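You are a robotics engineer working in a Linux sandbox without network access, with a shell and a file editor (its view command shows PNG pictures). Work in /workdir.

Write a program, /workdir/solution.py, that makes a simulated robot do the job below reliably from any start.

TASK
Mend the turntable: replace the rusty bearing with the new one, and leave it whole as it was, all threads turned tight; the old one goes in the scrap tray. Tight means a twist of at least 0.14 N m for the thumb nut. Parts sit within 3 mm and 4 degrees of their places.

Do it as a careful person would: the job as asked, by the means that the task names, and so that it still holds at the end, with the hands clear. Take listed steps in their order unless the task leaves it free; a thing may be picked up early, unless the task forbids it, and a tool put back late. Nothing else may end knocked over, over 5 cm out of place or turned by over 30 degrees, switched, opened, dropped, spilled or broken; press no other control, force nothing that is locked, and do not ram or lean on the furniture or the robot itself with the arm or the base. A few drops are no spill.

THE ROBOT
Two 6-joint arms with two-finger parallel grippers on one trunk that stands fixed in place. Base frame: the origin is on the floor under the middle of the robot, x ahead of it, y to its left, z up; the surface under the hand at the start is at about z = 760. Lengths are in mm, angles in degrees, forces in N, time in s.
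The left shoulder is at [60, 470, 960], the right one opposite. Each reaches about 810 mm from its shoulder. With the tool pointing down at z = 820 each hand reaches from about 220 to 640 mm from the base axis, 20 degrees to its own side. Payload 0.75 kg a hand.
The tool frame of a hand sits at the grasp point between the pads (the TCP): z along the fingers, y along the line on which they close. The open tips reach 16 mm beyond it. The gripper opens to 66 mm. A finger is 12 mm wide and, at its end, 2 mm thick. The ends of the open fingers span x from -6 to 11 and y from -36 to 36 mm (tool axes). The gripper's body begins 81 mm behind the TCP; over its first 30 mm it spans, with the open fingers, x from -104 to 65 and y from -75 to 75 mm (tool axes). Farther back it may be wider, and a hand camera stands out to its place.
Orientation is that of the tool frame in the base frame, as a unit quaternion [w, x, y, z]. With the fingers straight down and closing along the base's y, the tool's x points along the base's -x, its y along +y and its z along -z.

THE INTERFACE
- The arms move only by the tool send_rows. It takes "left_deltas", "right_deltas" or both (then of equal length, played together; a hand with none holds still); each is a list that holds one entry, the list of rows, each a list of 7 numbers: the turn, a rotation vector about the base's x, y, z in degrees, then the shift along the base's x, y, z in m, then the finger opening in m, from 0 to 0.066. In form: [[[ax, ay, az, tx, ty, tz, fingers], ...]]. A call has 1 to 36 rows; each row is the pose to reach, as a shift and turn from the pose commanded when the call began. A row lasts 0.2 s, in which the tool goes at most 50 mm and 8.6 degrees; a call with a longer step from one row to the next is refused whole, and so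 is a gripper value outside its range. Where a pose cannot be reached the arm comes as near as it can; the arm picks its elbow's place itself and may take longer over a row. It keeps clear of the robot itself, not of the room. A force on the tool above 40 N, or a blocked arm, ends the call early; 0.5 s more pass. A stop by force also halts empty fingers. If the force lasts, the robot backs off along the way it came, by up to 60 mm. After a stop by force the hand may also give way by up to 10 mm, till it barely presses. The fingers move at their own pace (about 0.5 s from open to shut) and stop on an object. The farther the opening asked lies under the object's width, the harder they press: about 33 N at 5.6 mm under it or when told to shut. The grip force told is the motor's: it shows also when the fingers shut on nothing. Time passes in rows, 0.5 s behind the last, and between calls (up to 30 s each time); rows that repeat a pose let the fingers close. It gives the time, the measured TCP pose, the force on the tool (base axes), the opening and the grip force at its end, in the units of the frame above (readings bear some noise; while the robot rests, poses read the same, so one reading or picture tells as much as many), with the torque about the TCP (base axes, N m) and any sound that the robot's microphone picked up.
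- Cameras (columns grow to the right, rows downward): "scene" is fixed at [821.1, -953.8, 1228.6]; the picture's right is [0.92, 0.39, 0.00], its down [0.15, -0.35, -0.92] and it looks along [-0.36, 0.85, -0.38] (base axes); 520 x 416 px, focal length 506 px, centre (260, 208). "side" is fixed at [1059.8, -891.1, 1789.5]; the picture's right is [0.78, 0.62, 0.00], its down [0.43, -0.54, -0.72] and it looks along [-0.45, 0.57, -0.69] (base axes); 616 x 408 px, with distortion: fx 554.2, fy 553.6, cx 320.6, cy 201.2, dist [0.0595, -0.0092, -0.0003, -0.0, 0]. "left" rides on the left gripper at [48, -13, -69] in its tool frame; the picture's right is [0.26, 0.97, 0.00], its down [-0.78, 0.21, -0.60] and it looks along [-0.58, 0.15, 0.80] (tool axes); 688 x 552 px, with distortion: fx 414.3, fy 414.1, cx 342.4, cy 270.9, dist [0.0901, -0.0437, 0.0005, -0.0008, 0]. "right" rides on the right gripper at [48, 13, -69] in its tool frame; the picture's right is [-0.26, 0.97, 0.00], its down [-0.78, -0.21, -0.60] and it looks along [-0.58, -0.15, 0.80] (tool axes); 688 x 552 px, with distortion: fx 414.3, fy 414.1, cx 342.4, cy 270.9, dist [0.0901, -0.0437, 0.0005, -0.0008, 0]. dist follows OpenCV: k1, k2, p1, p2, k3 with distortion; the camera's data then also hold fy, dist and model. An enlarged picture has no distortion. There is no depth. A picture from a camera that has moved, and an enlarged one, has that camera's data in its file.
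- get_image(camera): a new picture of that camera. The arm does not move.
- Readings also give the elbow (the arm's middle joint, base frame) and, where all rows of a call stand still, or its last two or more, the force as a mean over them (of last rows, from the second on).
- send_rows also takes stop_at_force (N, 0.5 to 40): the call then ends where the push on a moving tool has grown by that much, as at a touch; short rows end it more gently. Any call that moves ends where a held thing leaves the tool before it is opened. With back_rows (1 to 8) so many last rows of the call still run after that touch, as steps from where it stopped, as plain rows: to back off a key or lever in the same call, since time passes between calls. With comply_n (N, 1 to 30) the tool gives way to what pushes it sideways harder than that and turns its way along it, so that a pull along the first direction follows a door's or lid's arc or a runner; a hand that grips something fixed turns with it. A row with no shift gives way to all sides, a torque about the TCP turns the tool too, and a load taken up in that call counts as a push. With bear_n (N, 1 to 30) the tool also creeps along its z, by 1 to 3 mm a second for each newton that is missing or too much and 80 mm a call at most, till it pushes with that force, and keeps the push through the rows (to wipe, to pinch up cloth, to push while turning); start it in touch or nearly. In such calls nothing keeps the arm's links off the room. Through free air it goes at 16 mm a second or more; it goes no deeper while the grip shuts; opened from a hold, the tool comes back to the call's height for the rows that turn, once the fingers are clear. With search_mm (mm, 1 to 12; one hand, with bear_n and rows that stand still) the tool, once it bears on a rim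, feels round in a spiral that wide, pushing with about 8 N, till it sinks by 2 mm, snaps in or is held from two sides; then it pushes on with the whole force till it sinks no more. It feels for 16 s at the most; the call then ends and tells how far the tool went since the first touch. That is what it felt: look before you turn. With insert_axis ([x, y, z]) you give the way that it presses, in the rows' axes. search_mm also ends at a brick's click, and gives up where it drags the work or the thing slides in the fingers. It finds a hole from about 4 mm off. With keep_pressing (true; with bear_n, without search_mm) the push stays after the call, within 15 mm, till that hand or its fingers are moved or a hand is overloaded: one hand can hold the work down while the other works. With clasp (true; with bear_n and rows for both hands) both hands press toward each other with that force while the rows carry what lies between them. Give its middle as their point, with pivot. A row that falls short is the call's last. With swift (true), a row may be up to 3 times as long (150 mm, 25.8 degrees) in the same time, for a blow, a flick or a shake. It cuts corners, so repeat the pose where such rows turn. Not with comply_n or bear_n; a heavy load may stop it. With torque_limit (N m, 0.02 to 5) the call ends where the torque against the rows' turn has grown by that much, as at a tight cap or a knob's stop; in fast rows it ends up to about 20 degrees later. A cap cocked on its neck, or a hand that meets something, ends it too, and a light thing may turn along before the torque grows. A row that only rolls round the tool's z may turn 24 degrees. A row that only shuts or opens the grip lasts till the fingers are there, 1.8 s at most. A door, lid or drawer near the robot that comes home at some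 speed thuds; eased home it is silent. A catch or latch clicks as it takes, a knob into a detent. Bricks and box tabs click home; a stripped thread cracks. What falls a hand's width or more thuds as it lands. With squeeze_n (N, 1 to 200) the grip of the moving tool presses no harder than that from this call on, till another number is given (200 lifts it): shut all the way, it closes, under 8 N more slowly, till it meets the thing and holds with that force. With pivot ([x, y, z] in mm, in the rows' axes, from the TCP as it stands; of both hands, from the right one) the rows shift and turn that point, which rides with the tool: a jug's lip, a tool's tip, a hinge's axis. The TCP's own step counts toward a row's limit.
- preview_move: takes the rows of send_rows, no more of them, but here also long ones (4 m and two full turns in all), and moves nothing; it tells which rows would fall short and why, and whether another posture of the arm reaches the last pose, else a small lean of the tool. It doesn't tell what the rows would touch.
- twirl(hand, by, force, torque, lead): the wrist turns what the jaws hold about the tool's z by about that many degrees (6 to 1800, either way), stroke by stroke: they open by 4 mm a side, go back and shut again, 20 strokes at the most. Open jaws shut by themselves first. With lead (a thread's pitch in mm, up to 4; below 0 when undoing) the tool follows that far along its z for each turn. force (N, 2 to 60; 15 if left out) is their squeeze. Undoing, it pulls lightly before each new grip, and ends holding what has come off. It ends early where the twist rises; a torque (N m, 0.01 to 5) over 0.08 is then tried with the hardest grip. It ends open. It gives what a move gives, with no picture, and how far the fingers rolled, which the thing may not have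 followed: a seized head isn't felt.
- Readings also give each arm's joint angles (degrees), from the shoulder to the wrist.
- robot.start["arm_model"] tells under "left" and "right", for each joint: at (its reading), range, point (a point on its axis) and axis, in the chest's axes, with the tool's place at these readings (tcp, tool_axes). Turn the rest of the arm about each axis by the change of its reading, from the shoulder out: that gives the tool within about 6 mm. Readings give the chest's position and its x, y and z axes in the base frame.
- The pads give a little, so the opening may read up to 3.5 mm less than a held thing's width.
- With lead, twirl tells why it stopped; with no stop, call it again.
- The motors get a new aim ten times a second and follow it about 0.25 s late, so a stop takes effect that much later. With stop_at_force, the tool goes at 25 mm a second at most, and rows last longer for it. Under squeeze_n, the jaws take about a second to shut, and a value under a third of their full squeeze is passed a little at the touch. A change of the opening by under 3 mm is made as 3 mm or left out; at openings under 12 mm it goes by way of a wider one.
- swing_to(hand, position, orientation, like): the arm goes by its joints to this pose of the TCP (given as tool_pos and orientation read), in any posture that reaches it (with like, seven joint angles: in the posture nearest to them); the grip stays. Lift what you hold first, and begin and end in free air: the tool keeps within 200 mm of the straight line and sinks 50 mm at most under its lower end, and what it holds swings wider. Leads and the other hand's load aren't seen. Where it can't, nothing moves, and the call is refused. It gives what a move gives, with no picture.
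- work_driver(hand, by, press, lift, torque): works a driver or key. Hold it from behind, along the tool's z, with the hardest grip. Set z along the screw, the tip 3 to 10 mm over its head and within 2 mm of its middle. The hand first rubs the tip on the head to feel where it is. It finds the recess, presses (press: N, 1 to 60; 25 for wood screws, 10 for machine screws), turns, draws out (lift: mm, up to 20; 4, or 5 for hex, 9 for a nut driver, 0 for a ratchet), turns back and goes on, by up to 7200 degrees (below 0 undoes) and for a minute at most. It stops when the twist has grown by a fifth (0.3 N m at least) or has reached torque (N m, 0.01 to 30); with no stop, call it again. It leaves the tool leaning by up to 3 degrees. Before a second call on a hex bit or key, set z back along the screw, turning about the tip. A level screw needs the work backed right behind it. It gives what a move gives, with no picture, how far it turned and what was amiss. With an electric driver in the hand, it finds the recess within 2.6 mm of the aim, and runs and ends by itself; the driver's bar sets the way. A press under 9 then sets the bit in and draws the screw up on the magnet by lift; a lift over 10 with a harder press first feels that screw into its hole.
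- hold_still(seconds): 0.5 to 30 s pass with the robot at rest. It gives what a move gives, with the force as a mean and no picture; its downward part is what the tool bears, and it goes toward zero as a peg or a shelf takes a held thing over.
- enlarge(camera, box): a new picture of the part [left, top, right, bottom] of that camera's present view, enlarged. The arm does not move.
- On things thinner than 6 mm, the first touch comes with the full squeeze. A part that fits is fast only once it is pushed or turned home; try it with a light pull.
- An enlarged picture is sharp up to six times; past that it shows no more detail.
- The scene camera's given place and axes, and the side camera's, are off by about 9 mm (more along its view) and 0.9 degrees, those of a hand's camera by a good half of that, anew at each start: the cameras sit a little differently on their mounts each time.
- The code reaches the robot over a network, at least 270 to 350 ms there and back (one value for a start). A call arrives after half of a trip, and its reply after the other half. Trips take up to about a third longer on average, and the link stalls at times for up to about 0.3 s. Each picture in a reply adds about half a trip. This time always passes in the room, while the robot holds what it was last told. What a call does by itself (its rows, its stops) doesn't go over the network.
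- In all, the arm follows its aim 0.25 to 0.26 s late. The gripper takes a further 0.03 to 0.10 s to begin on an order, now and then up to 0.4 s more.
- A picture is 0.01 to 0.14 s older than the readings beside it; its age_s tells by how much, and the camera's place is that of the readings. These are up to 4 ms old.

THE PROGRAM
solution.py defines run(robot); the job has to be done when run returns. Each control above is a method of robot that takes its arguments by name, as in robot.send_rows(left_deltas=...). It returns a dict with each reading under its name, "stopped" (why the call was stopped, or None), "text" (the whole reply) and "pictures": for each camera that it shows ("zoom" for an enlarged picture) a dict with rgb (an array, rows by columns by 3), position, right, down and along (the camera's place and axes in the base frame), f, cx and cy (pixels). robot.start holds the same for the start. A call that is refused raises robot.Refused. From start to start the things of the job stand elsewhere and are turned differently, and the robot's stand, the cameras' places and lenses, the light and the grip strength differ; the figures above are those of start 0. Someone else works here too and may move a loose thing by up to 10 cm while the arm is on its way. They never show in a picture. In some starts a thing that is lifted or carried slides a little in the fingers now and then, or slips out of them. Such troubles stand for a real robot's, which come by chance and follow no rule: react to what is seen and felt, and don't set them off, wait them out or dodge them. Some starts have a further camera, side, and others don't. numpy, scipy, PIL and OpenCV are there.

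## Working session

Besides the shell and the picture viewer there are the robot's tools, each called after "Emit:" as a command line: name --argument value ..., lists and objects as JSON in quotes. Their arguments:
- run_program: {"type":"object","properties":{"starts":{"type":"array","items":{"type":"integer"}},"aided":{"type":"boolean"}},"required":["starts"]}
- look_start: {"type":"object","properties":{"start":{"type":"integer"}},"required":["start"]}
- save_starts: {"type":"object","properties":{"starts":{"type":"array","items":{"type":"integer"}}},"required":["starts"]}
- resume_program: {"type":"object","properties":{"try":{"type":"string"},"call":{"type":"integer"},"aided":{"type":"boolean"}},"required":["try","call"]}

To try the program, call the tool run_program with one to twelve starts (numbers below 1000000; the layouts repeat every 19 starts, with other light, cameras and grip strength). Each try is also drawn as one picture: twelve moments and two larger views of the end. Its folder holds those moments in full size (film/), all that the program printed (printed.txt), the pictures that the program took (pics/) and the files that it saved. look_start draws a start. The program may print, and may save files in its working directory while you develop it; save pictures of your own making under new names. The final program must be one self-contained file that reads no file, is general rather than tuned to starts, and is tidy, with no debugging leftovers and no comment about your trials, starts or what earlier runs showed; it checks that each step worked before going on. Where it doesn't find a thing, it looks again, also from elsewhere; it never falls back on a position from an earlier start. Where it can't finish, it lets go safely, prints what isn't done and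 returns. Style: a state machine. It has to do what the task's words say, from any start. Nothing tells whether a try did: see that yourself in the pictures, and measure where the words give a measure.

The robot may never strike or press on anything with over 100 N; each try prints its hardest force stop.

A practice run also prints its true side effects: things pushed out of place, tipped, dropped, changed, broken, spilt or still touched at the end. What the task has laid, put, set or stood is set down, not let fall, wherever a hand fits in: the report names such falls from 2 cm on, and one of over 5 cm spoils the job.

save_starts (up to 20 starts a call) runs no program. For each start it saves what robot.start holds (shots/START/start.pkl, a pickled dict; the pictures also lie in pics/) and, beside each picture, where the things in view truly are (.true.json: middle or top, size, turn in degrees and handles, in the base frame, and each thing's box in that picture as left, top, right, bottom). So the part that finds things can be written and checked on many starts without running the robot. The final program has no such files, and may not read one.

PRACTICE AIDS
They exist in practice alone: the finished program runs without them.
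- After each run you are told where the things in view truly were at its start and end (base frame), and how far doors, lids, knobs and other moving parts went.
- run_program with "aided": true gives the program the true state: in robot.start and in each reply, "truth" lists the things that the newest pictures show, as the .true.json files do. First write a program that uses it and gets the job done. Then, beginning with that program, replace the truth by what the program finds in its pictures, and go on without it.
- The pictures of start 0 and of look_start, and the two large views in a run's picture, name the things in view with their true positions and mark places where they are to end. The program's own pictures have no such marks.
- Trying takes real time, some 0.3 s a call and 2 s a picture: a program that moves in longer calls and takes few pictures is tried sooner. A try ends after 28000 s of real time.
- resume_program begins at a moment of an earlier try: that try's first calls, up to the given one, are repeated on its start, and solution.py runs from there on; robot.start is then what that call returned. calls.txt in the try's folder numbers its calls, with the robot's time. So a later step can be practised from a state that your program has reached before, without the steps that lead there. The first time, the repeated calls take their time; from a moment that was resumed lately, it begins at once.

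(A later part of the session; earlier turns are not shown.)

```bash
cd /workdir && cat src/e_site.py
```

```text
# ---------------------------------------------------------------- what lies where

class Site:
    """The places of all things but the one that is held.

    stack lists what is on the spindle, from the foot up. missing things have to be looked for, and fallen ones lie
    where they slipped out of the fingers.
    """

    def __init__(self):
        self.board = None
        self.places = {}
        self.stack = [FOOT, OLD, PLATE, NUT, BAT]
        self.missing, self.fallen = set(), set()

    def set_board(self, board):
        self.board = self.places[RAILS] = self.places[EASEL] = board

    def obstacles(self, *but):
        return np.vstack([np.zeros((0, 3))] + [pose.to_outer(thing.body) for thing, pose in self.places.items()
                                               if thing not in but])

    def seat(self, part):
        """The point where the top of a part belongs on the spindle."""
        return at_height(self.places[FOOT].p, BOARD_TOP + part.seat)

    def landmark(self):
        """The part that best shows where the spindle is, while the bat is off."""
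        return next(part for part in (NUT, PLATE, FOOT) if part in self.stack)

    def rails(self):
        return self.board.to_outer(RAIL_REST + BAT.height * UP)

    def on_turntable(self, part):
        return gap(self.places[part].p, self.places[FOOT].p) < FOOT.radius

    def in_tray(self, point):
        return TRAY in self.places and np.all(np.abs(self.places[TRAY].to_inner(point)[:2]) < TRAY_HALF)

    def opening_for(self, part, point):
        """How far the fingers open round a part at a point."""
        return part.grip.width + 10 if self.in_tray(point) else part.grip.opening

    def inside_board(self, points):
        """How far points lie from the board's edge; below 0 outside."""
        return (BOARD_HALF - np.abs(self.board.to_inner(points)[..., :2])).min(-1)

    def rest(self, part, point):
        """Where the top of a part lies when it is put down at a point."""
        if gap(point, self.places[FOOT].p) < 20:
            return at_height(point, BOARD_TOP + part.seat)
        if part is BAT and gap(point, self.rails()) < 35:
            return at_height(point, self.rails()[2])
        if self.in_tray(point):
            return at_height(point, BOARD_TOP + TRAY_FLOOR + part.height)
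        return at_height(point, (BOARD_TOP if self.inside_board(point) > 0 else TABLE_TOP) + part.height)

    def note(self, part, pose):
        """Takes a part's place: level, unless it clearly lies aslant. What is on the spindle moves together."""
        aslant = angle_between(pose.axis, UP) > (PLAY if part.radius > 50 else 3 * PLAY)
        if part in self.stack and not aslant:
            for other in self.stack:
                level = self.places[other].p[2] if other in self.places else BOARD_TOP + other.seat
                self.places[other] = Pose(at_height(pose.p, level))
        self.places[part] = Pose(pose.p, turn_onto(UP, pose.axis) if aslant else LEVEL)
        self.missing.discard(part)

    def remove(self, part):
        self.places.pop(part, None)
        if part in self.stack:
            self.stack.remove(part)

    def add(self, part, pose):
        """A part has come to lie at a pose, on the spindle or elsewhere."""
        self.remove(part)
        self.note(part, pose)
        if gap(pose.p, self.places[FOOT].p) < 8:
            self.stack.append(part)

    def found(self, thing, pose):
        """A thing has been found anew. If it is still on the spindle, the whole turntable is there."""
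        if thing is TRAY:
            self.places[TRAY] = pose
            self.missing.discard(TRAY)
        elif thing in self.stack and pose.p[2] > BOARD_TOP + thing.seat - 8:
            self.note(thing, pose)
        else:
            self.add(thing, pose)

    def free_spots(self, part, wanted, count=12):
        """Roomy places for a part on the board, of those that are wanted."""
        spots = self.board.to_outer(lattice(*[np.arange(-half, half + 1, 10) for half in BOARD_HALF], [part.height]))
        spots = spots[self.inside_board(spots) > 28 + part.radius / 7]
        spots = spots[[wanted(spot) for spot in spots]]
        if len(spots) == 0:
            return []
        room = cKDTree(self.obstacles(part)[:, :2]).query(spots[:, :2])[0] - part.radius
        way = np.linalg.norm(spots - self.places[FOOT].p, axis=1)
        score = np.where(room > 8, np.minimum(room, 70) - 0.1 * way, -np.inf)
        return [spots[best] for best in peaks(spots, score, 25, count)]


# ---------------------------------------------------------------- hands at work

UPPER_ARM, FOREARM, WRIST_TO_TCP = 306.0, 300.0, 200.0
EASY_REACH, FULL_REACH = 560.0, 590.0       # from the shoulder to the wrist
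WRIST_DRAG = 0.05                           # the share of a twist's reading that is the wrist's own, N m
LEAST_TWIST, GOOD_TWIST = 0.19, 0.23        # on the nut, N m; it must have 0.14
LEAN_IN = 2.5                               # how far the hand leans on the nut, so as not to lift it, mm
LIGHT, MEDIUM, FIRM = 5.0, 17.0, 200.0      # squeezes, N; the lighter, the less they drag the loose turntable
CAMERA, SIGHT = np.array([48.0, 0, -69]), np.array([-0.36, 0, 0.933])      # a clear line of sight, in tool axes


def hand_boxes(opening):
    """The hand as boxes in tool axes: their lowest and their highest corners."""
    half = opening / 2
    boxes = np.array([(-6, 10, half + 6, 6, TIP), (-10, 12, half + 11.5, -6, 6), (-15, 15, half + 18, -20, -6),
                      (-23, 26, half + 28, -44, -20), (-30, 30, 75, -81, -44), (-104, 65, 75, -WRIST_TO_TCP, -81)])
    return boxes[:, [0, 2, 3]] * [1, -1, 1], boxes[:, [1, 2, 4]]


def hold_of(part, lean):
    """The pose of a part in tool axes, when it is gripped by a tool that leans."""
    R = pointing_down(0, lean).T
    depth = part.grip.depth - 5 * np.sin(np.radians(lean))
    return Pose(np.array([part.grip.x, part.grip.y, TIP]) + depth * R @ UP, R)


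def tool_at(point, yaw, hold, slant=LEVEL):
    """The tool's pose that has a held part at a point."""
    return Pose(point, slant @ turn([0, 0, yaw])) * hold.inverse()


class Hand(Arm):
    """An arm that knows the site. hold is the pose of the held part in tool axes."""

    def __init__(self, robot, side, site):
        super().__init__(robot, side)
        self.site = site
        self.held = self.hold = None
        self.parked = False

    # -- room and reach

    def stretch(self, pose):
        return np.linalg.norm(pose.p - WRIST_TO_TCP * pose.axis - self.shoulder)

    def radial(self, point):
        return bearing_of(point - self.shoulder)

    def yaw_of(self, pose):
        """The tool's yaw, counted so that the wrist can roll from any such yaw to any other."""
        return self.radial(pose.p) + wrapped(bearing_of(pose.R[:, 1]) - 90 - self.radial(pose.p))

    def forearm(self, pose):
        """The places of the elbow and the wrist."""
        wrist = pose.p - WRIST_TO_TCP * pose.axis
        span = min(self.stretch(pose), UPPER_ARM + FOREARM)
        way, along = unit(wrist - self.shoulder), (span ** 2 + UPPER_ARM ** 2 - FOREARM ** 2) / (2 * span)
        across = np.sqrt(max(UPPER_ARM ** 2 - along ** 2, 0)) * unit(UP - way[2] * way)
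        return self.shoulder + along * way + across, wrist

    def clearance(self, pose, points, opening, part=None, hold=None):
        """The distance from the forearm, the hand and a held part to the nearest of some points."""
        elbow, wrist = self.forearm(pose)
        least = distance_to_rod(points[points[:, 2] > wrist[2] - 120], elbow, wrist) - 35
        local = pose.to_inner(points[np.linalg.norm(points - pose.p + 90 * pose.axis, axis=1) < 240])
        low, high = hand_boxes(opening)
        outside = np.maximum(np.maximum(low - local[:, None], local[:, None] - high), 0)
        least = min(least, np.linalg.norm(outside, axis=2).min(initial=100))
        if part:
            x, y, z = hold.to_inner(local).T
            least = min(least, np.hypot(np.maximum(np.hypot(x, y) - part.radius, 0),
                                        np.maximum(-part.height - z, 0)).min(initial=100))
        return least

    def effort(self, part, point, yaw, hold, slant=LEVEL):
        """How awkward it is to grip or set down a part at a point; infinite if it can't be done."""
        tool = tool_at(point, yaw, hold, slant)
        skew = abs(wrapped(yaw - self.radial(tool.p)))
        stretch = max(self.stretch(tool), self.stretch(tool.shifted(110 * UP)) - 10)
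        elbow, wrist = self.forearm(tool)
        bend = angle_between(wrist - elbow, tool.axis)
        if stretch > FULL_REACH or skew > 150 or not 20 < bend < 120 or angle_between(tool.axis, -UP) > 45:
            return np.inf
        on_spindle = gap(point, self.site.places[FOOT].p) < 20
        points = self.site.obstacles(part, *(self.site.stack if on_spindle else []))
        opening = self.site.opening_for(part, point)
        room = min(self.clearance(tool.shifted(rise * UP), points, opening) for rise in (0, 35, 70))
        return np.inf if room < 2 else max(25 - room, 0) + 0.3 * max(stretch - EASY_REACH, 0) + 0.04 * skew

    # -- getting about

    def watch(self, stopped):
        """Raises Trouble if a move was cut short or the held part is gone."""
        if self.held and (self.opening < self.held.grip.width - 6 or self.grip_force < LIGHT):
            part = self.held
            self.site.missing.add(part)
            self.site.fallen.add(part)
            self.site.places[part] = Pose(self.site.rest(part, (self.pose * self.hold).p))
            self.held, self.load = None, 0.0
            raise Trouble("the %s slipped out of the fingers" % part.name)
        if stopped:
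            raise Trouble("the %s arm was stopped: %s" % (self.side, stopped))

    def within_reach(self, pose):
        """A pose, drawn in towards the robot's middle as far as need be."""
        middle = at_height([250, 100 * self.outward], pose.p[2])
        while self.stretch(pose) > FULL_REACH + 5 and gap(pose.p, middle) > 5:
            pose = pose.shifted(4 * unit(middle - pose.p))
        return pose

    def leg(self, a, b, step):
        """Poses along the straight way from a to b."""
        spin = self.yaw_of(b) - self.yaw_of(a)
        unspun = Pose(b.p, turn([0, 0, -spin]) @ b.R)
        angle = abs(spin) + np.linalg.norm(turn_vector(unspun.R @ a.R.T))
        count = int(max(np.linalg.norm(b.p - a.p) / step, angle / 7.5)) + 1
        poses = [(a.towards(unspun, share), turn([0, 0, share * spin])) for share in np.arange(1, count + 1) / count]
        return [self.within_reach(Pose(pose.p, R @ pose.R)) for pose, R in poses]

    def route(self, goal, margin=18.0):
        """The corners of the lowest way to a pose that keeps clear of everything: up, across and down."""
        start, points = self.pose, self.site.obstacles()
        ends = start, goal

        def is_clear(pose):
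            aside = min(gap(pose.p, end.p) + 1.5 * np.linalg.norm(turn_vector(pose.R @ end.R.T)) for end in ends)
            room = min(margin, 0.5 * aside)
            return aside < 4 or self.clearance(pose, points, self.opening, self.held, self.hold) > room

        for level in np.arange(min(start.p[2], goal.p[2]), 1140, 12):
            corners = [self.within_reach(Pose(at_height(end.p, level), end.R)) for end in ends if level > end.p[2] + 1]
            corners.append(goal)
            if all(is_clear(pose) for a, b in zip([start] + corners, corners) for pose in self.leg(a, b, 10)):
                return corners
        raise Trouble("the %s hand finds no free way" % self.side)

    def travel(self, goal):
        self.parked = False
        for corner in self.route(goal):
            self.watch(self.follow(self.leg(self.pose, corner, 25 if self.held else 40)))

    def settle(self, pose, within, tries=8):
        """Trims in free air till the fingertips are within so many mm of a nearby pose."""
        for _ in range(tries):
            now = self.pose
            miss = (now.p + TIP * now.axis - pose.p - TIP * pose.axis) * [1, 1, 0.45]
            if np.linalg.norm(miss) < within and angle_between(now.axis, pose.axis) < within:
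                return
            self.watch(self.hop(pose, trim=True))

    def park(self):
        if not self.parked:
            self.travel(Pose([150, 260 * self.outward, 1080], pointing_down(-45 * self.outward)))
            self.parked = True

    def open(self, opening=WIDE):
        if abs(opening - self.grip) > 0.5:
            self.set_grip(opening, 3)

    def shut(self, part, squeeze=FIRM):
        self.set_grip(0, squeeze_n=squeeze)
        if abs(self.opening - part.grip.width) > 3:
            raise Trouble("the fingers missed the %s" % part.name)

    # -- looking

    def view(self):
        """A picture without the fingers and what they hold."""
        view = self.look_past_fingers()
        if self.held:
            view.hide((self.mount.inverse() * self.hold).to_outer(self.held.hull), 8)
        return view

    def look_at(self, point, distance, skew=0.0, lowest=0.0):
        """Takes a picture of a point from about that far, with the camera skewed from the arm's direction."""
        points, options = self.site.obstacles(), []
        for further, lean, aside in lattice(np.arange(0, 201, 25), np.arange(0, 41, 8), [0, -20, 20, -45, 45]):
            R = pointing_down(self.radial(point) + skew + aside, lean)
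            pose = Pose(point - R @ (CAMERA + (distance + further) * SIGHT), R)
            if self.stretch(pose) < FULL_REACH and pose.p[2] > lowest:
                options.append((further / 8 + lean / 4 + abs(aside) / 10, pose))
        best, least = None, np.inf
        for cost, pose in sorted(options, key=lambda option: option[0]):
            if cost < least and self.clearance(pose, points, self.opening, self.held, self.hold) > 25:
                hidden = distance_to_rod(points[points[:, 2] > point[2] + 30], pose.to_outer(CAMERA), point) < 25
                best, least = min((best, least), (pose, cost + 20 * hidden), key=lambda option: option[1])
        if best is None:
            raise Trouble("the %s hand can't look at %s" % (self.side, np.round(point)))
        self.travel(best)
        return self.view()

    def sight(self, part, across=25.0, view=None):
        """Looks for a part near its known place and notes where it is. Returns its pose, or None."""
        view = view or self.view()
        seen = search(view, part, self.site.places[part], across)
        if seen is None:
            return None
        level = BOARD_TOP + part.seat
        seated = part in self.site.stack and abs(seen.p[2] - level) < 3 and angle_between(seen.axis, UP) < 2
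        if seated and part.radius > 50:
            self.new_mark(seen.p, 1000)
            seen = self.calibrate(view, seen, level)
        self.site.note(part, seen)
        return seen

    def must_sight(self, part, across=25.0):
        seen = self.sight(part, across)
        if seen is None:
            self.site.missing.add(part)
            raise Trouble("the %s is not where it was" % part.name)
        return seen

    def check_hold(self):
        """Measures how the held part sits in the fingers: first near where it was, then farther off."""
        view = self.look_past_fingers()
        guess = self.pose * self.hold
        for shift, tilt, match in ((3, 2.0, 0.58), (7, 10.0, 0.62)):
            starts = [guess] + candidates(view, self.held, guess, 2 * shift, 2 * shift, shift)
            seen = max((refine(view, self.held, start, [shift] * 3, tilt, prior=guess) for start in starts),
                       key=lambda sighting: sighting.match)
            if seen.match > match:
                self.hold = self.pose.inverse() * seen.pose
                return

    # -- taking and setting down

    def level(self):
        """The height of the held part's top."""
        return (self.pose * self.hold).p[2]

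    def descend(self, point, yaw, step=4.0):
        """Lowers the hold towards a point and a little past it, till it touches. Returns how far above it stopped."""
        for z in np.arange(self.level() - step, point[2] - 9, -step):
            self.watch(self.hop(tool_at(at_height(point, z), yaw, self.hold)))
            if self.level() - z > 2.8:
                break
        return self.level() - point[2]

    def rise(self, height, step=14.0):
        """Goes straight up in short, fine moves."""
        origin = self.pose
        for z in np.linspace(0, height, int(height / step) + 2)[1:]:
            self.watch(self.hop(origin.shifted(z * UP)))

    def reach_round(self, part, yaw, lean):
        """Brings the open fingers round a part."""
        self.hold = hold_of(part, lean)
        self.open(self.site.opening_for(part, self.site.places[part].p))

        def over(rise):
            place = self.site.places[part]
            return tool_at(place.to_outer(rise * UP), yaw, self.hold, place.R)

        def way_left():
            return self.site.places[part].to_inner((self.pose * self.hold).p)[2]

        self.travel(over(0) * Pose([0, 0, -90]))
        self.must_sight(part, 45)
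        self.travel(over(part.grip.depth + 14))
        self.must_sight(part, 10)
        self.settle(over(part.grip.depth + 4), 0.7)
        self.watch(self.hop(over(part.grip.depth / 2)))
        for _ in range(3):
            self.watch(self.hop(over(0)))
            if way_left() < 1.2:
                return
        if way_left() > 2.5:
            raise Trouble("the fingers don't get round the %s" % part.name)

    def take(self, part, yaw, lean):
        """Grips a part and lifts it free."""
        site = self.site
        self.reach_round(part, yaw, lean)
        place, mounted = site.places[part] * Pose(np.zeros(3), turn([0, 0, yaw])), part in site.stack
        self.hold = self.pose.inverse() * place
        self.hold.p[1] = part.grip.y
        self.shut(part)
        site.remove(part)
        site.fallen.discard(part)
        self.held, self.load, self.load_centre = part, part.grip.weight, self.hold.p
        self.rise(13)
        if mounted and part.radius < 50 and self.lifts_turntable():
            self.descend(place.p, yaw)
            self.release(part)
            raise Trouble("the %s is held fast" % part.name)
        if mounted:
            self.rise(max(site.seat(NUT)[2] + part.height + 10 - self.level(), 3))
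        self.check_hold()

    def lifts_turntable(self):
        below = self.site.landmark()
        seen = search(self.view(), below, self.site.places[below].shifted(5 * UP), 8, 10)
        return seen is not None and seen.p[2] > self.site.seat(below)[2] + 4

    def let_go(self, opening):
        """Opens the fingers round a part that has come to rest."""
        if self.held:
            self.site.add(self.held, Pose((self.pose * self.hold).p))
        self.held, self.load = None, 0.0
        self.relax()
        self.open(opening)

    def put(self, point, yaw):
        """Sets the held part down at a point and lifts the hand off it."""
        part = self.held
        self.travel(tool_at(point + (30 + self.site.in_tray(point) * TRAY_RIM) * UP, yaw, self.hold))
        if self.site.in_tray(point) and not tray_is_at(self.view(), self.site.places[TRAY]):
            self.site.missing.add(TRAY)
            raise Trouble("the %s is not where it was" % TRAY.name)
        self.check_hold()
        self.travel(tool_at(point + 12 * UP, yaw, self.hold))
        self.settle(tool_at(point + 7 * UP, yaw, self.hold), 1.5)
        if self.descend(point, yaw) > 6:
            self.rise(25)
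            raise Trouble("something lies in the way of the %s" % part.name)
        self.release(part)

    def release(self, part):
        """Takes the fingers off a part and checks that it is where it was left."""
        self.let_go(self.site.opening_for(part, (self.pose * self.hold).p))
        self.rise(part.grip.depth + 14)
        self.must_sight(part, 10)

    def lay_down(self):
        """Sets down what is held right where the hand is."""
        if self.held:
            self.descend(self.site.rest(self.held, (self.pose * self.hold).p), self.yaw_of(self.pose))
            self.let_go(self.held.grip.opening)

    def withdraw(self):
        """Takes the hand straight up out of the work, with what it holds."""
        self.relax()
        lowest = self.level() - self.held.height if self.held else self.pose.p[2] - TIP
        if not self.held and self.grip == 0:
            self.open(min(self.opening + 8, WIDE))
        near = self.site.obstacles()
        top = near[np.linalg.norm(near[:, :2] - self.pose.p[:2], axis=1) < 70, 2].max(initial=BOARD_TOP)
        if lowest < top + 20:
            self.rise(top + 20 - lowest)
        if not self.held:
            self.open()

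    # -- work on the spindle

    def sight_spindle(self, yaw, hold):
        """Measures where the spindle is, from the pose in which a part is going to be put on."""
        self.open()
        self.travel(tool_at(self.site.seat(NUT) + 35 * UP, yaw, hold))
        self.must_sight(self.site.landmark())

    def thread_on(self, yaw):
        """Lowers the held part over the spindle till it rests on its seat; the nut, till it rests on the thread."""
        part = self.held
        seat = self.site.seat(part) + (THREAD if part is NUT else 0) * UP
        entry = self.site.seat(NUT) + (part.height + 4) * UP
        self.travel(tool_at(entry + 8 * UP, yaw, self.hold))
        for _ in range(2):
            self.check_hold()
            self.settle(tool_at(entry, yaw, self.hold), 0.9)
            for _ in range(4):
                above = self.descend(seat, yaw)
                if above < 2.2:
                    break
                self.watch(self.hop(tool_at(at_height(seat, self.level() + 3), yaw, self.hold)))
            if -4.5 < above < 2.2:
                return
            self.rise(entry[2] + 6 - self.level())
        raise Trouble("the %s doesn't go onto the spindle" % part.name)

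    def sees_seated(self, part, skew):
        """Whether a look shows a part level on its seat; the nut, on its thread."""
        self.open()
        self.look_at(self.site.seat(part), 100 + part.radius, skew)
        seen = self.must_sight(part, 10)
        above = seen.p[2] - self.site.seat(part)[2] - (THREAD if part is NUT else 0)
        return above < PLAY and (part.radius < 50 or angle_between(seen.axis, UP) < PLAY)

    def wrist_end(self, way):
        """The wrist's angle at the end of a stroke; way 1 undoes the nut, and way -1 does it up."""
        return -162 * way * np.sign(self.axes[5] @ self.home.axis)

    def wind_back(self, way):
        """Lets go of the nut and rolls back for a new stroke. Returns how far the nut stands over its seat."""
        self.relax()
        self.open(NUT.grip.opening)
        self.watch(self.roll(self.wrist_end(-way)))
        return self.must_sight(NUT, 8).p[2] - self.site.seat(NUT)[2]

    def stroke(self, way, squeeze, **options):
        """Grips the nut and rolls it as far as the wrist goes. Returns whether that was cut short."""
        self.settle(tool_at(self.site.places[NUT].p, self.yaw_of(self.pose), self.hold), 0.8)
        self.shut(NUT, squeeze)
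        self.watch(self.hop(self.pose.shifted(-LEAN_IN * UP)))
        stopped = self.roll(self.wrist_end(way), **options)
        if self.opening < NUT.grip.width - 3:
            raise Trouble("the fingers came off the %s" % NUT.name)
        return bool(stopped)

    def wring(self):
        """Does the gripped nut up by small steps till it is tight or the fingers slip. Returns the twist it got."""
        end, readings, most = self.wrist_end(-1), [0.0, 0.0], 0.0
        self.shut(NUT)
        for _ in range(16):
            if self.q[5] / end > 1.06:
                return 0.0
            self.watch(self.swing(np.append(self.neutral(self.q)[:5], self.q[5] + 3 * np.sign(end))))
            readings.append(self.moment[2] - WRIST_DRAG)
            twist = np.mean(readings[-3:])
            most = max(most, twist)
            if most > GOOD_TWIST or twist < most - 0.05:
                break
        return most
```

```bash
cd /workdir && cat src/f_job.py; cat head.py
```

```text
# ---------------------------------------------------------------- the job

class State(Enum):
    """The steps of the job, in their order."""
    SURVEY = "find the things"
    BAT_OFF = "take the bat off"
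    UNSCREW = "unscrew the thumb nut"
    NUT_OFF = "take the thumb nut off"
    PLATE_OFF = "take the plate off"
    OLD_OFF = "put the rusty bearing in the scrap tray"
    NEW_ON = "fit the new bearing"
    PLATE_ON = "put the plate back"
    NUT_ON = "put the thumb nut back"
    TIGHTEN = "tighten the thumb nut"
    BAT_ON = "put the bat back"
    CHECK = "check the work and clear the hands"
    DONE = "done"


Plan = namedtuple("Plan", "effort hand lean yaw target end_yaw")

SECOND_GRIP = 15.0      # the effort of setting a part down on its way
TRIES, STEPS = 8, 60    # of each step, and of all together
STROKES = 22            # on the nut, at the most


class Job:
    def __init__(self, robot):
        self.robot, self.site = robot, Site()
        self.hands = [Hand(robot, side, self.site) for side in ("left", "right")]
        self.main = self.hands[0]
        self.state, self.failures, self.failed_grips = State.SURVEY, 0, []
        self.twist = 0.0
        self.troubles = (Trouble, robot.Refused, ArithmeticError, LookupError, ValueError, cv2.error)

    def use(self, hand):
        for other in self.hands:
            if other is not hand:
                other.park()
        return hand

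    def nearest(self, point):
        return min(self.hands, key=lambda hand: gap(hand.shoulder, point))

    # -- finding things

    def scout(self, hand, points, distance):
        """Yields a picture of each point from high up, once the camera's place on the hand is known."""
        for point in points:
            view = self.use(hand).look_at(point, distance, 25 * hand.outward * (-1) ** self.failures, lowest=1060)
            if hand.mount is hand.stated_mount:
                wide = hand.look()
                hand.open(30)
                fitted = hand.fit_mount([wide, hand.look()])
                hand.open()
                if not fitted:
                    continue
                view = hand.view()
            yield point, view

    def find_turntable(self, hand, points):
        """Finds the turntable by its bat, and calibrates a hand's joints and its camera's colours on it."""
        for point, view in self.scout(hand, points, 280):
            seen = search(view, BAT, Pose(point), 150, 20, 5)
            if seen:
                break
        else:
            raise Trouble("the %s hand doesn't see the turntable" % hand.side)
        hand.new_mark(*((self.site.seat(BAT), 2) if hand is not self.hands[0] else (seen.p, 1000)))
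        for distance, skew in ((190, 45), (190, -45), (150, 0), (None, None)):
            if seen is None:
                raise Trouble("the %s hand has lost sight of the turntable" % hand.side)
            seen = hand.calibrate(view, seen, BOARD_TOP + BAT.seat)
            self.site.note(BAT, Pose(at_height(hand.mark, BOARD_TOP + BAT.seat)))
            if distance:
                view = hand.look_at(self.site.seat(BAT), distance, skew)
                seen = search(view, BAT, self.site.places[BAT], 35, 20, 5)
        wood = BAT.colour_in(view, seen)
        hand.balance *= BAT_WOOD * wood[1] / wood

    def spot(self, hand, thing, point, levels):
        """The pose of a thing, if it is seen around a point and then also from near by. What fell may lie aslant."""
        site = self.site
        view = hand.look_at(point, 330 if thing is TRAY else 270, 15 * hand.outward * (-1) ** self.failures)
        if thing is TRAY:
            return find_tray(view, site.board)
        ways = [(level, 170, [LEVEL]) for level in levels]
        if thing in site.fallen:
            ways += [(level + 8, 90, SLANTS) for level in levels]
        for level, across, slants in ways:
            seen = search(view, thing, Pose(at_height(point, level)), across, 10, slants=slants,
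                          allowed=lambda place: site.inside_board(place) > -70)
            if seen:
                site.places[thing] = seen
                seen = search(hand.look_at(seen.p, 150), thing, seen, 15)
            if seen:
                return seen
        return None

    def find(self, thing, last):
        """Looks for a thing around the last place that it was thought to be at, and then all over the board."""
        site, levels = self.site, []
        if thing is not TRAY:
            levels = [BOARD_TOP + thing.height] + [site.rails()[2]] * (thing is BAT)
            if gap(last, site.places[FOOT].p) < FOOT.radius + 40:
                levels = [*np.arange(BOARD_TOP + thing.seat, site.seat(NUT)[2] + thing.height, 20), *levels]
        around = site.board.to_outer(lattice([-75, 75], [-240, -80, 80, 240], [0]))
        for point in [last, *sorted(around, key=lambda point: gap(point, last))]:
            hand = next((hand for hand in self.hands if hand.held), self.nearest(point))
            seen = gap(hand.shoulder, point) < 800 and self.spot(self.use(hand), thing, point, levels)
            if seen:
                return site.found(thing, seen)
        site.places[thing] = Pose(last)
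        raise Trouble("the %s is nowhere to be seen" % thing.name)

    # -- carrying things

    def plan(self, part, source, hands, targets):
        """The easiest way for one of the hands to bring a part from its pose to one of some (target, further effort).

        The bat is not turned on its way, so that it comes back as it was.
        """
        best = Plan(np.inf, None, 0, 0, None, 0)
        yaws = np.arange(-180, 180, 15)
        turning = np.abs(wrapped(yaws[:, None] - yaws)) * (10 if part is BAT else 0.04)
        for hand in hands:
            failed = [grip.yaw for grip in self.failed_grips if grip.hand is hand]
            for lean in (0, 8, 16, 24):
                hold = hold_of(part, lean)
                taking = 0.7 * lean + np.array([hand.effort(part, source.p, yaw, hold, source.R) for yaw in yaws])
                taking += 8 * sum(np.abs(wrapped(yaws - yaw)) < 25 for yaw in failed)
                for target, further in targets:
                    if taking.min() + further < best.effort:
                        leaving = [hand.effort(part, target, yaw, hold) for yaw in yaws]
                        efforts = taking[:, None] + turning + leaving + further
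                        first, last = np.unravel_index(efforts.argmin(), efforts.shape)
                        if efforts.min() < best.effort:
                            best = Plan(efforts.min(), hand, lean, yaws[first], target, yaws[last])
        return best

    def plan_to(self, part, target, hands):
        """The first leg of a part's way to a target, where one of the hands is to put it."""
        source = self.site.places[part]
        takers = [self.main] if part in self.site.stack else self.hands
        best = self.plan(part, source, [hand for hand in hands if hand in takers], [(target, 0)])
        if best.effort > SECOND_GRIP:
            spots = self.site.free_spots(part, lambda spot: all(gap(spot, h.shoulder) < 600 for h in self.hands), 8)
            onward = [(spot, SECOND_GRIP + self.plan(part, Pose(spot), hands, [(target, 0)]).effort) for spot in spots]
            best = min(best, self.plan(part, source, takers, onward), key=lambda plan: plan.effort)
        return best

    def spots_aside(self, part):
        """Places of rest, the best first. The nut leaves room for the plate, and both for the other hand."""
        site, main = self.site, self.main
        if part is BAT:
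            return [site.rails()]
        taken = self.spots_aside(PLATE)[:1] if part is NUT else []

        def suits(spot):
            return (gap(spot, main.shoulder) < EASY_REACH
                    and all(gap(spot, other) > PLATE.radius + 45 for other in taken))

        return (site.free_spots(part, lambda spot: suits(spot) and spot[1] * main.outward > 90)
                or site.free_spots(part, suits))

    def plan_aside(self, part):
        targets = [(spot, 0.3 * rank) for rank, spot in enumerate(self.spots_aside(part))]
        return self.plan(part, self.site.places[part], [self.main], targets)

    def pick_up(self, part, plan):
        if plan.hand is None:
            raise Trouble("no hand gets at the %s" % part.name)
        try:
            self.use(plan.hand).take(part, plan.yaw, plan.lean)
        except Trouble:
            self.failed_grips.append(plan)
            raise
        return plan.hand

    def must_place_anew(self, part):
        """A part that has fallen is taken and set down properly, unless the fingers can't get at it."""
        return part in self.site.fallen and self.failures < TRIES - 2

    def move_aside(self, part):
        plan = self.plan_aside(part)
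        self.pick_up(part, plan).put(plan.target, plan.end_yaw)

    def take_off(self, part):
        if self.site.on_turntable(part) or self.must_place_anew(part):
            self.move_aside(part)

    def bring_near(self, part, target, hands):
        """The plan for one of the hands to bring a part to a target, once the part lies within that hand's reach."""
        for _ in range(3):
            plan = self.plan_to(part, target, hands)
            if plan.target is target:
                return plan
            self.pick_up(part, plan).put(plan.target, plan.end_yaw)
        raise Trouble("the %s can't be brought within reach" % part.name)

    def put_on(self, part):
        """Puts a part on the spindle and checks that it sits right; if it doesn't, it comes off again."""
        hand, site = self.main, self.site
        if part not in site.stack or self.must_place_anew(part):
            if site.on_turntable(part):
                self.move_aside(part)
            plan = self.bring_near(part, site.seat(part), [hand])
            self.use(hand).sight_spindle(plan.end_yaw, hold_of(part, plan.lean))
            self.pick_up(part, plan).thread_on(plan.end_yaw)
            hand.release(part)
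        if not any(self.use(hand).sees_seated(part, skew) for skew in (0, 40)):
            self.move_aside(part)
            raise Trouble("the %s doesn't sit right" % part.name)

    # -- the steps

    def survey(self):
        site, (left, right) = self.site, self.hands
        for hand in self.hands:
            if not hand.parked:
                hand.travel(Pose(at_height(hand.pose.p, 1080), hand.pose.R))
        self.find_turntable(left, lattice([350, 460], [80, 220, -40], [BOARD_TOP + BAT.seat]))
        middle = at_height(site.seat(BAT), BOARD_TOP)
        views = [view for _, view in self.scout(left, middle + [[0, -120, 0], [50, 210, 0], [-80, 170, 0]], 385)]
        board = find_board(views, middle)
        if board is None:
            raise Trouble("the board is not to be seen")
        site.set_board(board)
        self.find_turntable(right, site.seat(BAT) + [[0, 0, 0], [0, -80, 0], [-60, 0, 0]])
        self.main = self.nearest(middle)
        self.find(TRAY, board.to_outer(np.array([20, -200, 0])))
        self.find(NEW, board.to_outer(np.array([-30, -170, 0])))
        return State.BAT_OFF

    def bat_off(self):
        self.take_off(BAT)
        return State.UNSCREW

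    def unscrew(self):
        """Turns the nut till two strokes have raised it no further."""
        if NUT not in self.site.stack:
            return State.NUT_OFF
        hand, heights = self.use(self.main), []
        hand.reach_round(NUT, hand.radial(self.site.seat(NUT)), 0)
        for _ in range(STROKES):
            heights.append(hand.wind_back(1))
            if len(heights) > 2 and min(heights[-3:]) > THREAD - 1.5 and heights[-1] - heights[-3] < 0.8 * PITCH:
                hand.release(NUT)
                return State.NUT_OFF
            running = len(heights) > 1 and heights[-1] > max(heights[-2], heights[0]) + PITCH / 2
            hand.stroke(1, LIGHT if running else FIRM)
        raise Trouble("the thumb nut doesn't come loose")

    def nut_off(self):
        if self.failures:
            self.unscrew()
        self.take_off(NUT)
        return State.PLATE_OFF

    def plate_off(self):
        self.take_off(PLATE)
        return State.OLD_OFF

    def old_off(self):
        site = self.site
        if not site.in_tray(site.places[OLD].p) or self.must_place_anew(OLD):
            plan = self.bring_near(OLD, site.rest(OLD, site.places[TRAY].p), self.hands)
            self.pick_up(OLD, plan).put(plan.target, plan.end_yaw)
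        return State.NEW_ON

    def new_on(self):
        self.put_on(NEW)
        return State.PLATE_ON

    def plate_on(self):
        self.put_on(PLATE)
        return State.NUT_ON

    def nut_on(self):
        self.put_on(NUT)
        return State.TIGHTEN

    def tighten(self):
        """Spins the nut down, feels for its seat over the last turns, and then wrings it tight."""
        if NUT not in self.site.stack:
            return State.NUT_ON
        hand, before = self.use(self.main), np.inf
        hand.reach_round(NUT, hand.radial(self.site.seat(NUT)), 0)
        for _ in range(STROKES):
            height = hand.wind_back(-1)
            if PLAY < height < before - PITCH / 2:
                hand.stroke(-1, LIGHT)
            elif hand.stroke(-1, MEDIUM, rows=ROWS, torque_limit=0.06) or height < PITCH:
                self.twist = hand.wring()
                if self.twist > LEAST_TWIST:
                    break
            before = height
        else:
            height = np.inf
        hand.release(NUT)
        if height > PLAY + PITCH:
            self.state = State.UNSCREW
            raise Trouble("the thumb nut doesn't turn home")
        return State.BAT_ON

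    def bat_on(self):
        self.put_on(BAT)
        return State.CHECK

    def check(self):
        """Looks once more that the rusty bearing lies in the tray, and takes the hands away."""
        site = self.site
        for thing in (TRAY, OLD):
            self.find(thing, site.places[thing].p)
        if not site.in_tray(site.places[OLD].p):
            self.old_off()
            return State.CHECK
        for hand in self.hands:
            hand.park()
        return State.DONE

    # -- the state machine

    def recover(self):
        """After a trouble: looks for what has gone missing, and frees the hands."""
        for hand in self.hands:
            if not hand.parked:
                hand.withdraw()
        for thing in list(self.site.missing):
            self.find(thing, self.site.places[thing].p)
        for hand in self.hands:
            self.set_aside(hand)

    def set_aside(self, hand):
        """Sets down what a hand holds."""
        part, site = hand.held, self.site
        if part is None:
            return
        here = (hand.pose * hand.hold).p
        spots = [site.rails()] if part is BAT else site.free_spots(part, lambda spot: gap(spot, hand.shoulder) < 590)
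        options = [(hand.effort(part, spot, yaw, hand.hold) + 0.02 * gap(spot, here) + 0.1 * abs(aside), spot, yaw)
                   for spot in spots[self.failures % 2:] or spots for aside in range(-90, 91, 15)
                   for yaw in [hand.yaw_of(hand.pose) + aside]]
        effort, spot, yaw = min(options, key=lambda option: option[0], default=(np.inf, None, 0))
        if effort == np.inf:
            raise Trouble("there is no room for the %s" % part.name)
        hand.put(spot, yaw)

    def step(self):
        try:
            if self.failures:
                self.recover()
            self.state = getattr(self, self.state.name.lower())()
            self.failures, self.failed_grips = 0, []
        except self.troubles as trouble:
            print("Trouble while trying to %s: %s" % (self.state.value, trouble))
            self.failures += 1

    def give_up(self):
        """Sets down what is held, takes the hands away and tells what is left to do."""
        for hand in sorted(self.hands, key=lambda hand: hand.parked):
            for action in (hand.withdraw, partial(self.set_aside, hand), hand.lay_down, hand.withdraw, hand.park):
                try:
                    action()
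                except self.troubles as trouble:
                    print("Trouble while letting go: %s" % trouble)
        steps = list(State)
        print("Not done: %s." % "; ".join(step.value for step in steps[steps.index(self.state):-1]))

    def run(self):
        for _ in range(STEPS):
            self.step()
            if self.state is State.DONE:
                print("The turntable is mended, with a twist of %.2f N m on its thumb nut." % self.twist)
                return
            if self.failures >= TRIES:
                break
        self.give_up()
"""Mends the turntable: takes it apart, swaps the rusty bearing for the new one and builds it up again.

The parts are found and measured by fitting their outlines to the edges in the hand cameras' pictures. The same
pictures calibrate the cameras' mounts and the arms' soft joints. Job is the state machine: each step checks its
own result, and after a trouble the program looks for what is missing, frees its hands and takes the step again.

Lengths are in mm, angles in degrees, forces in N.
"""
```

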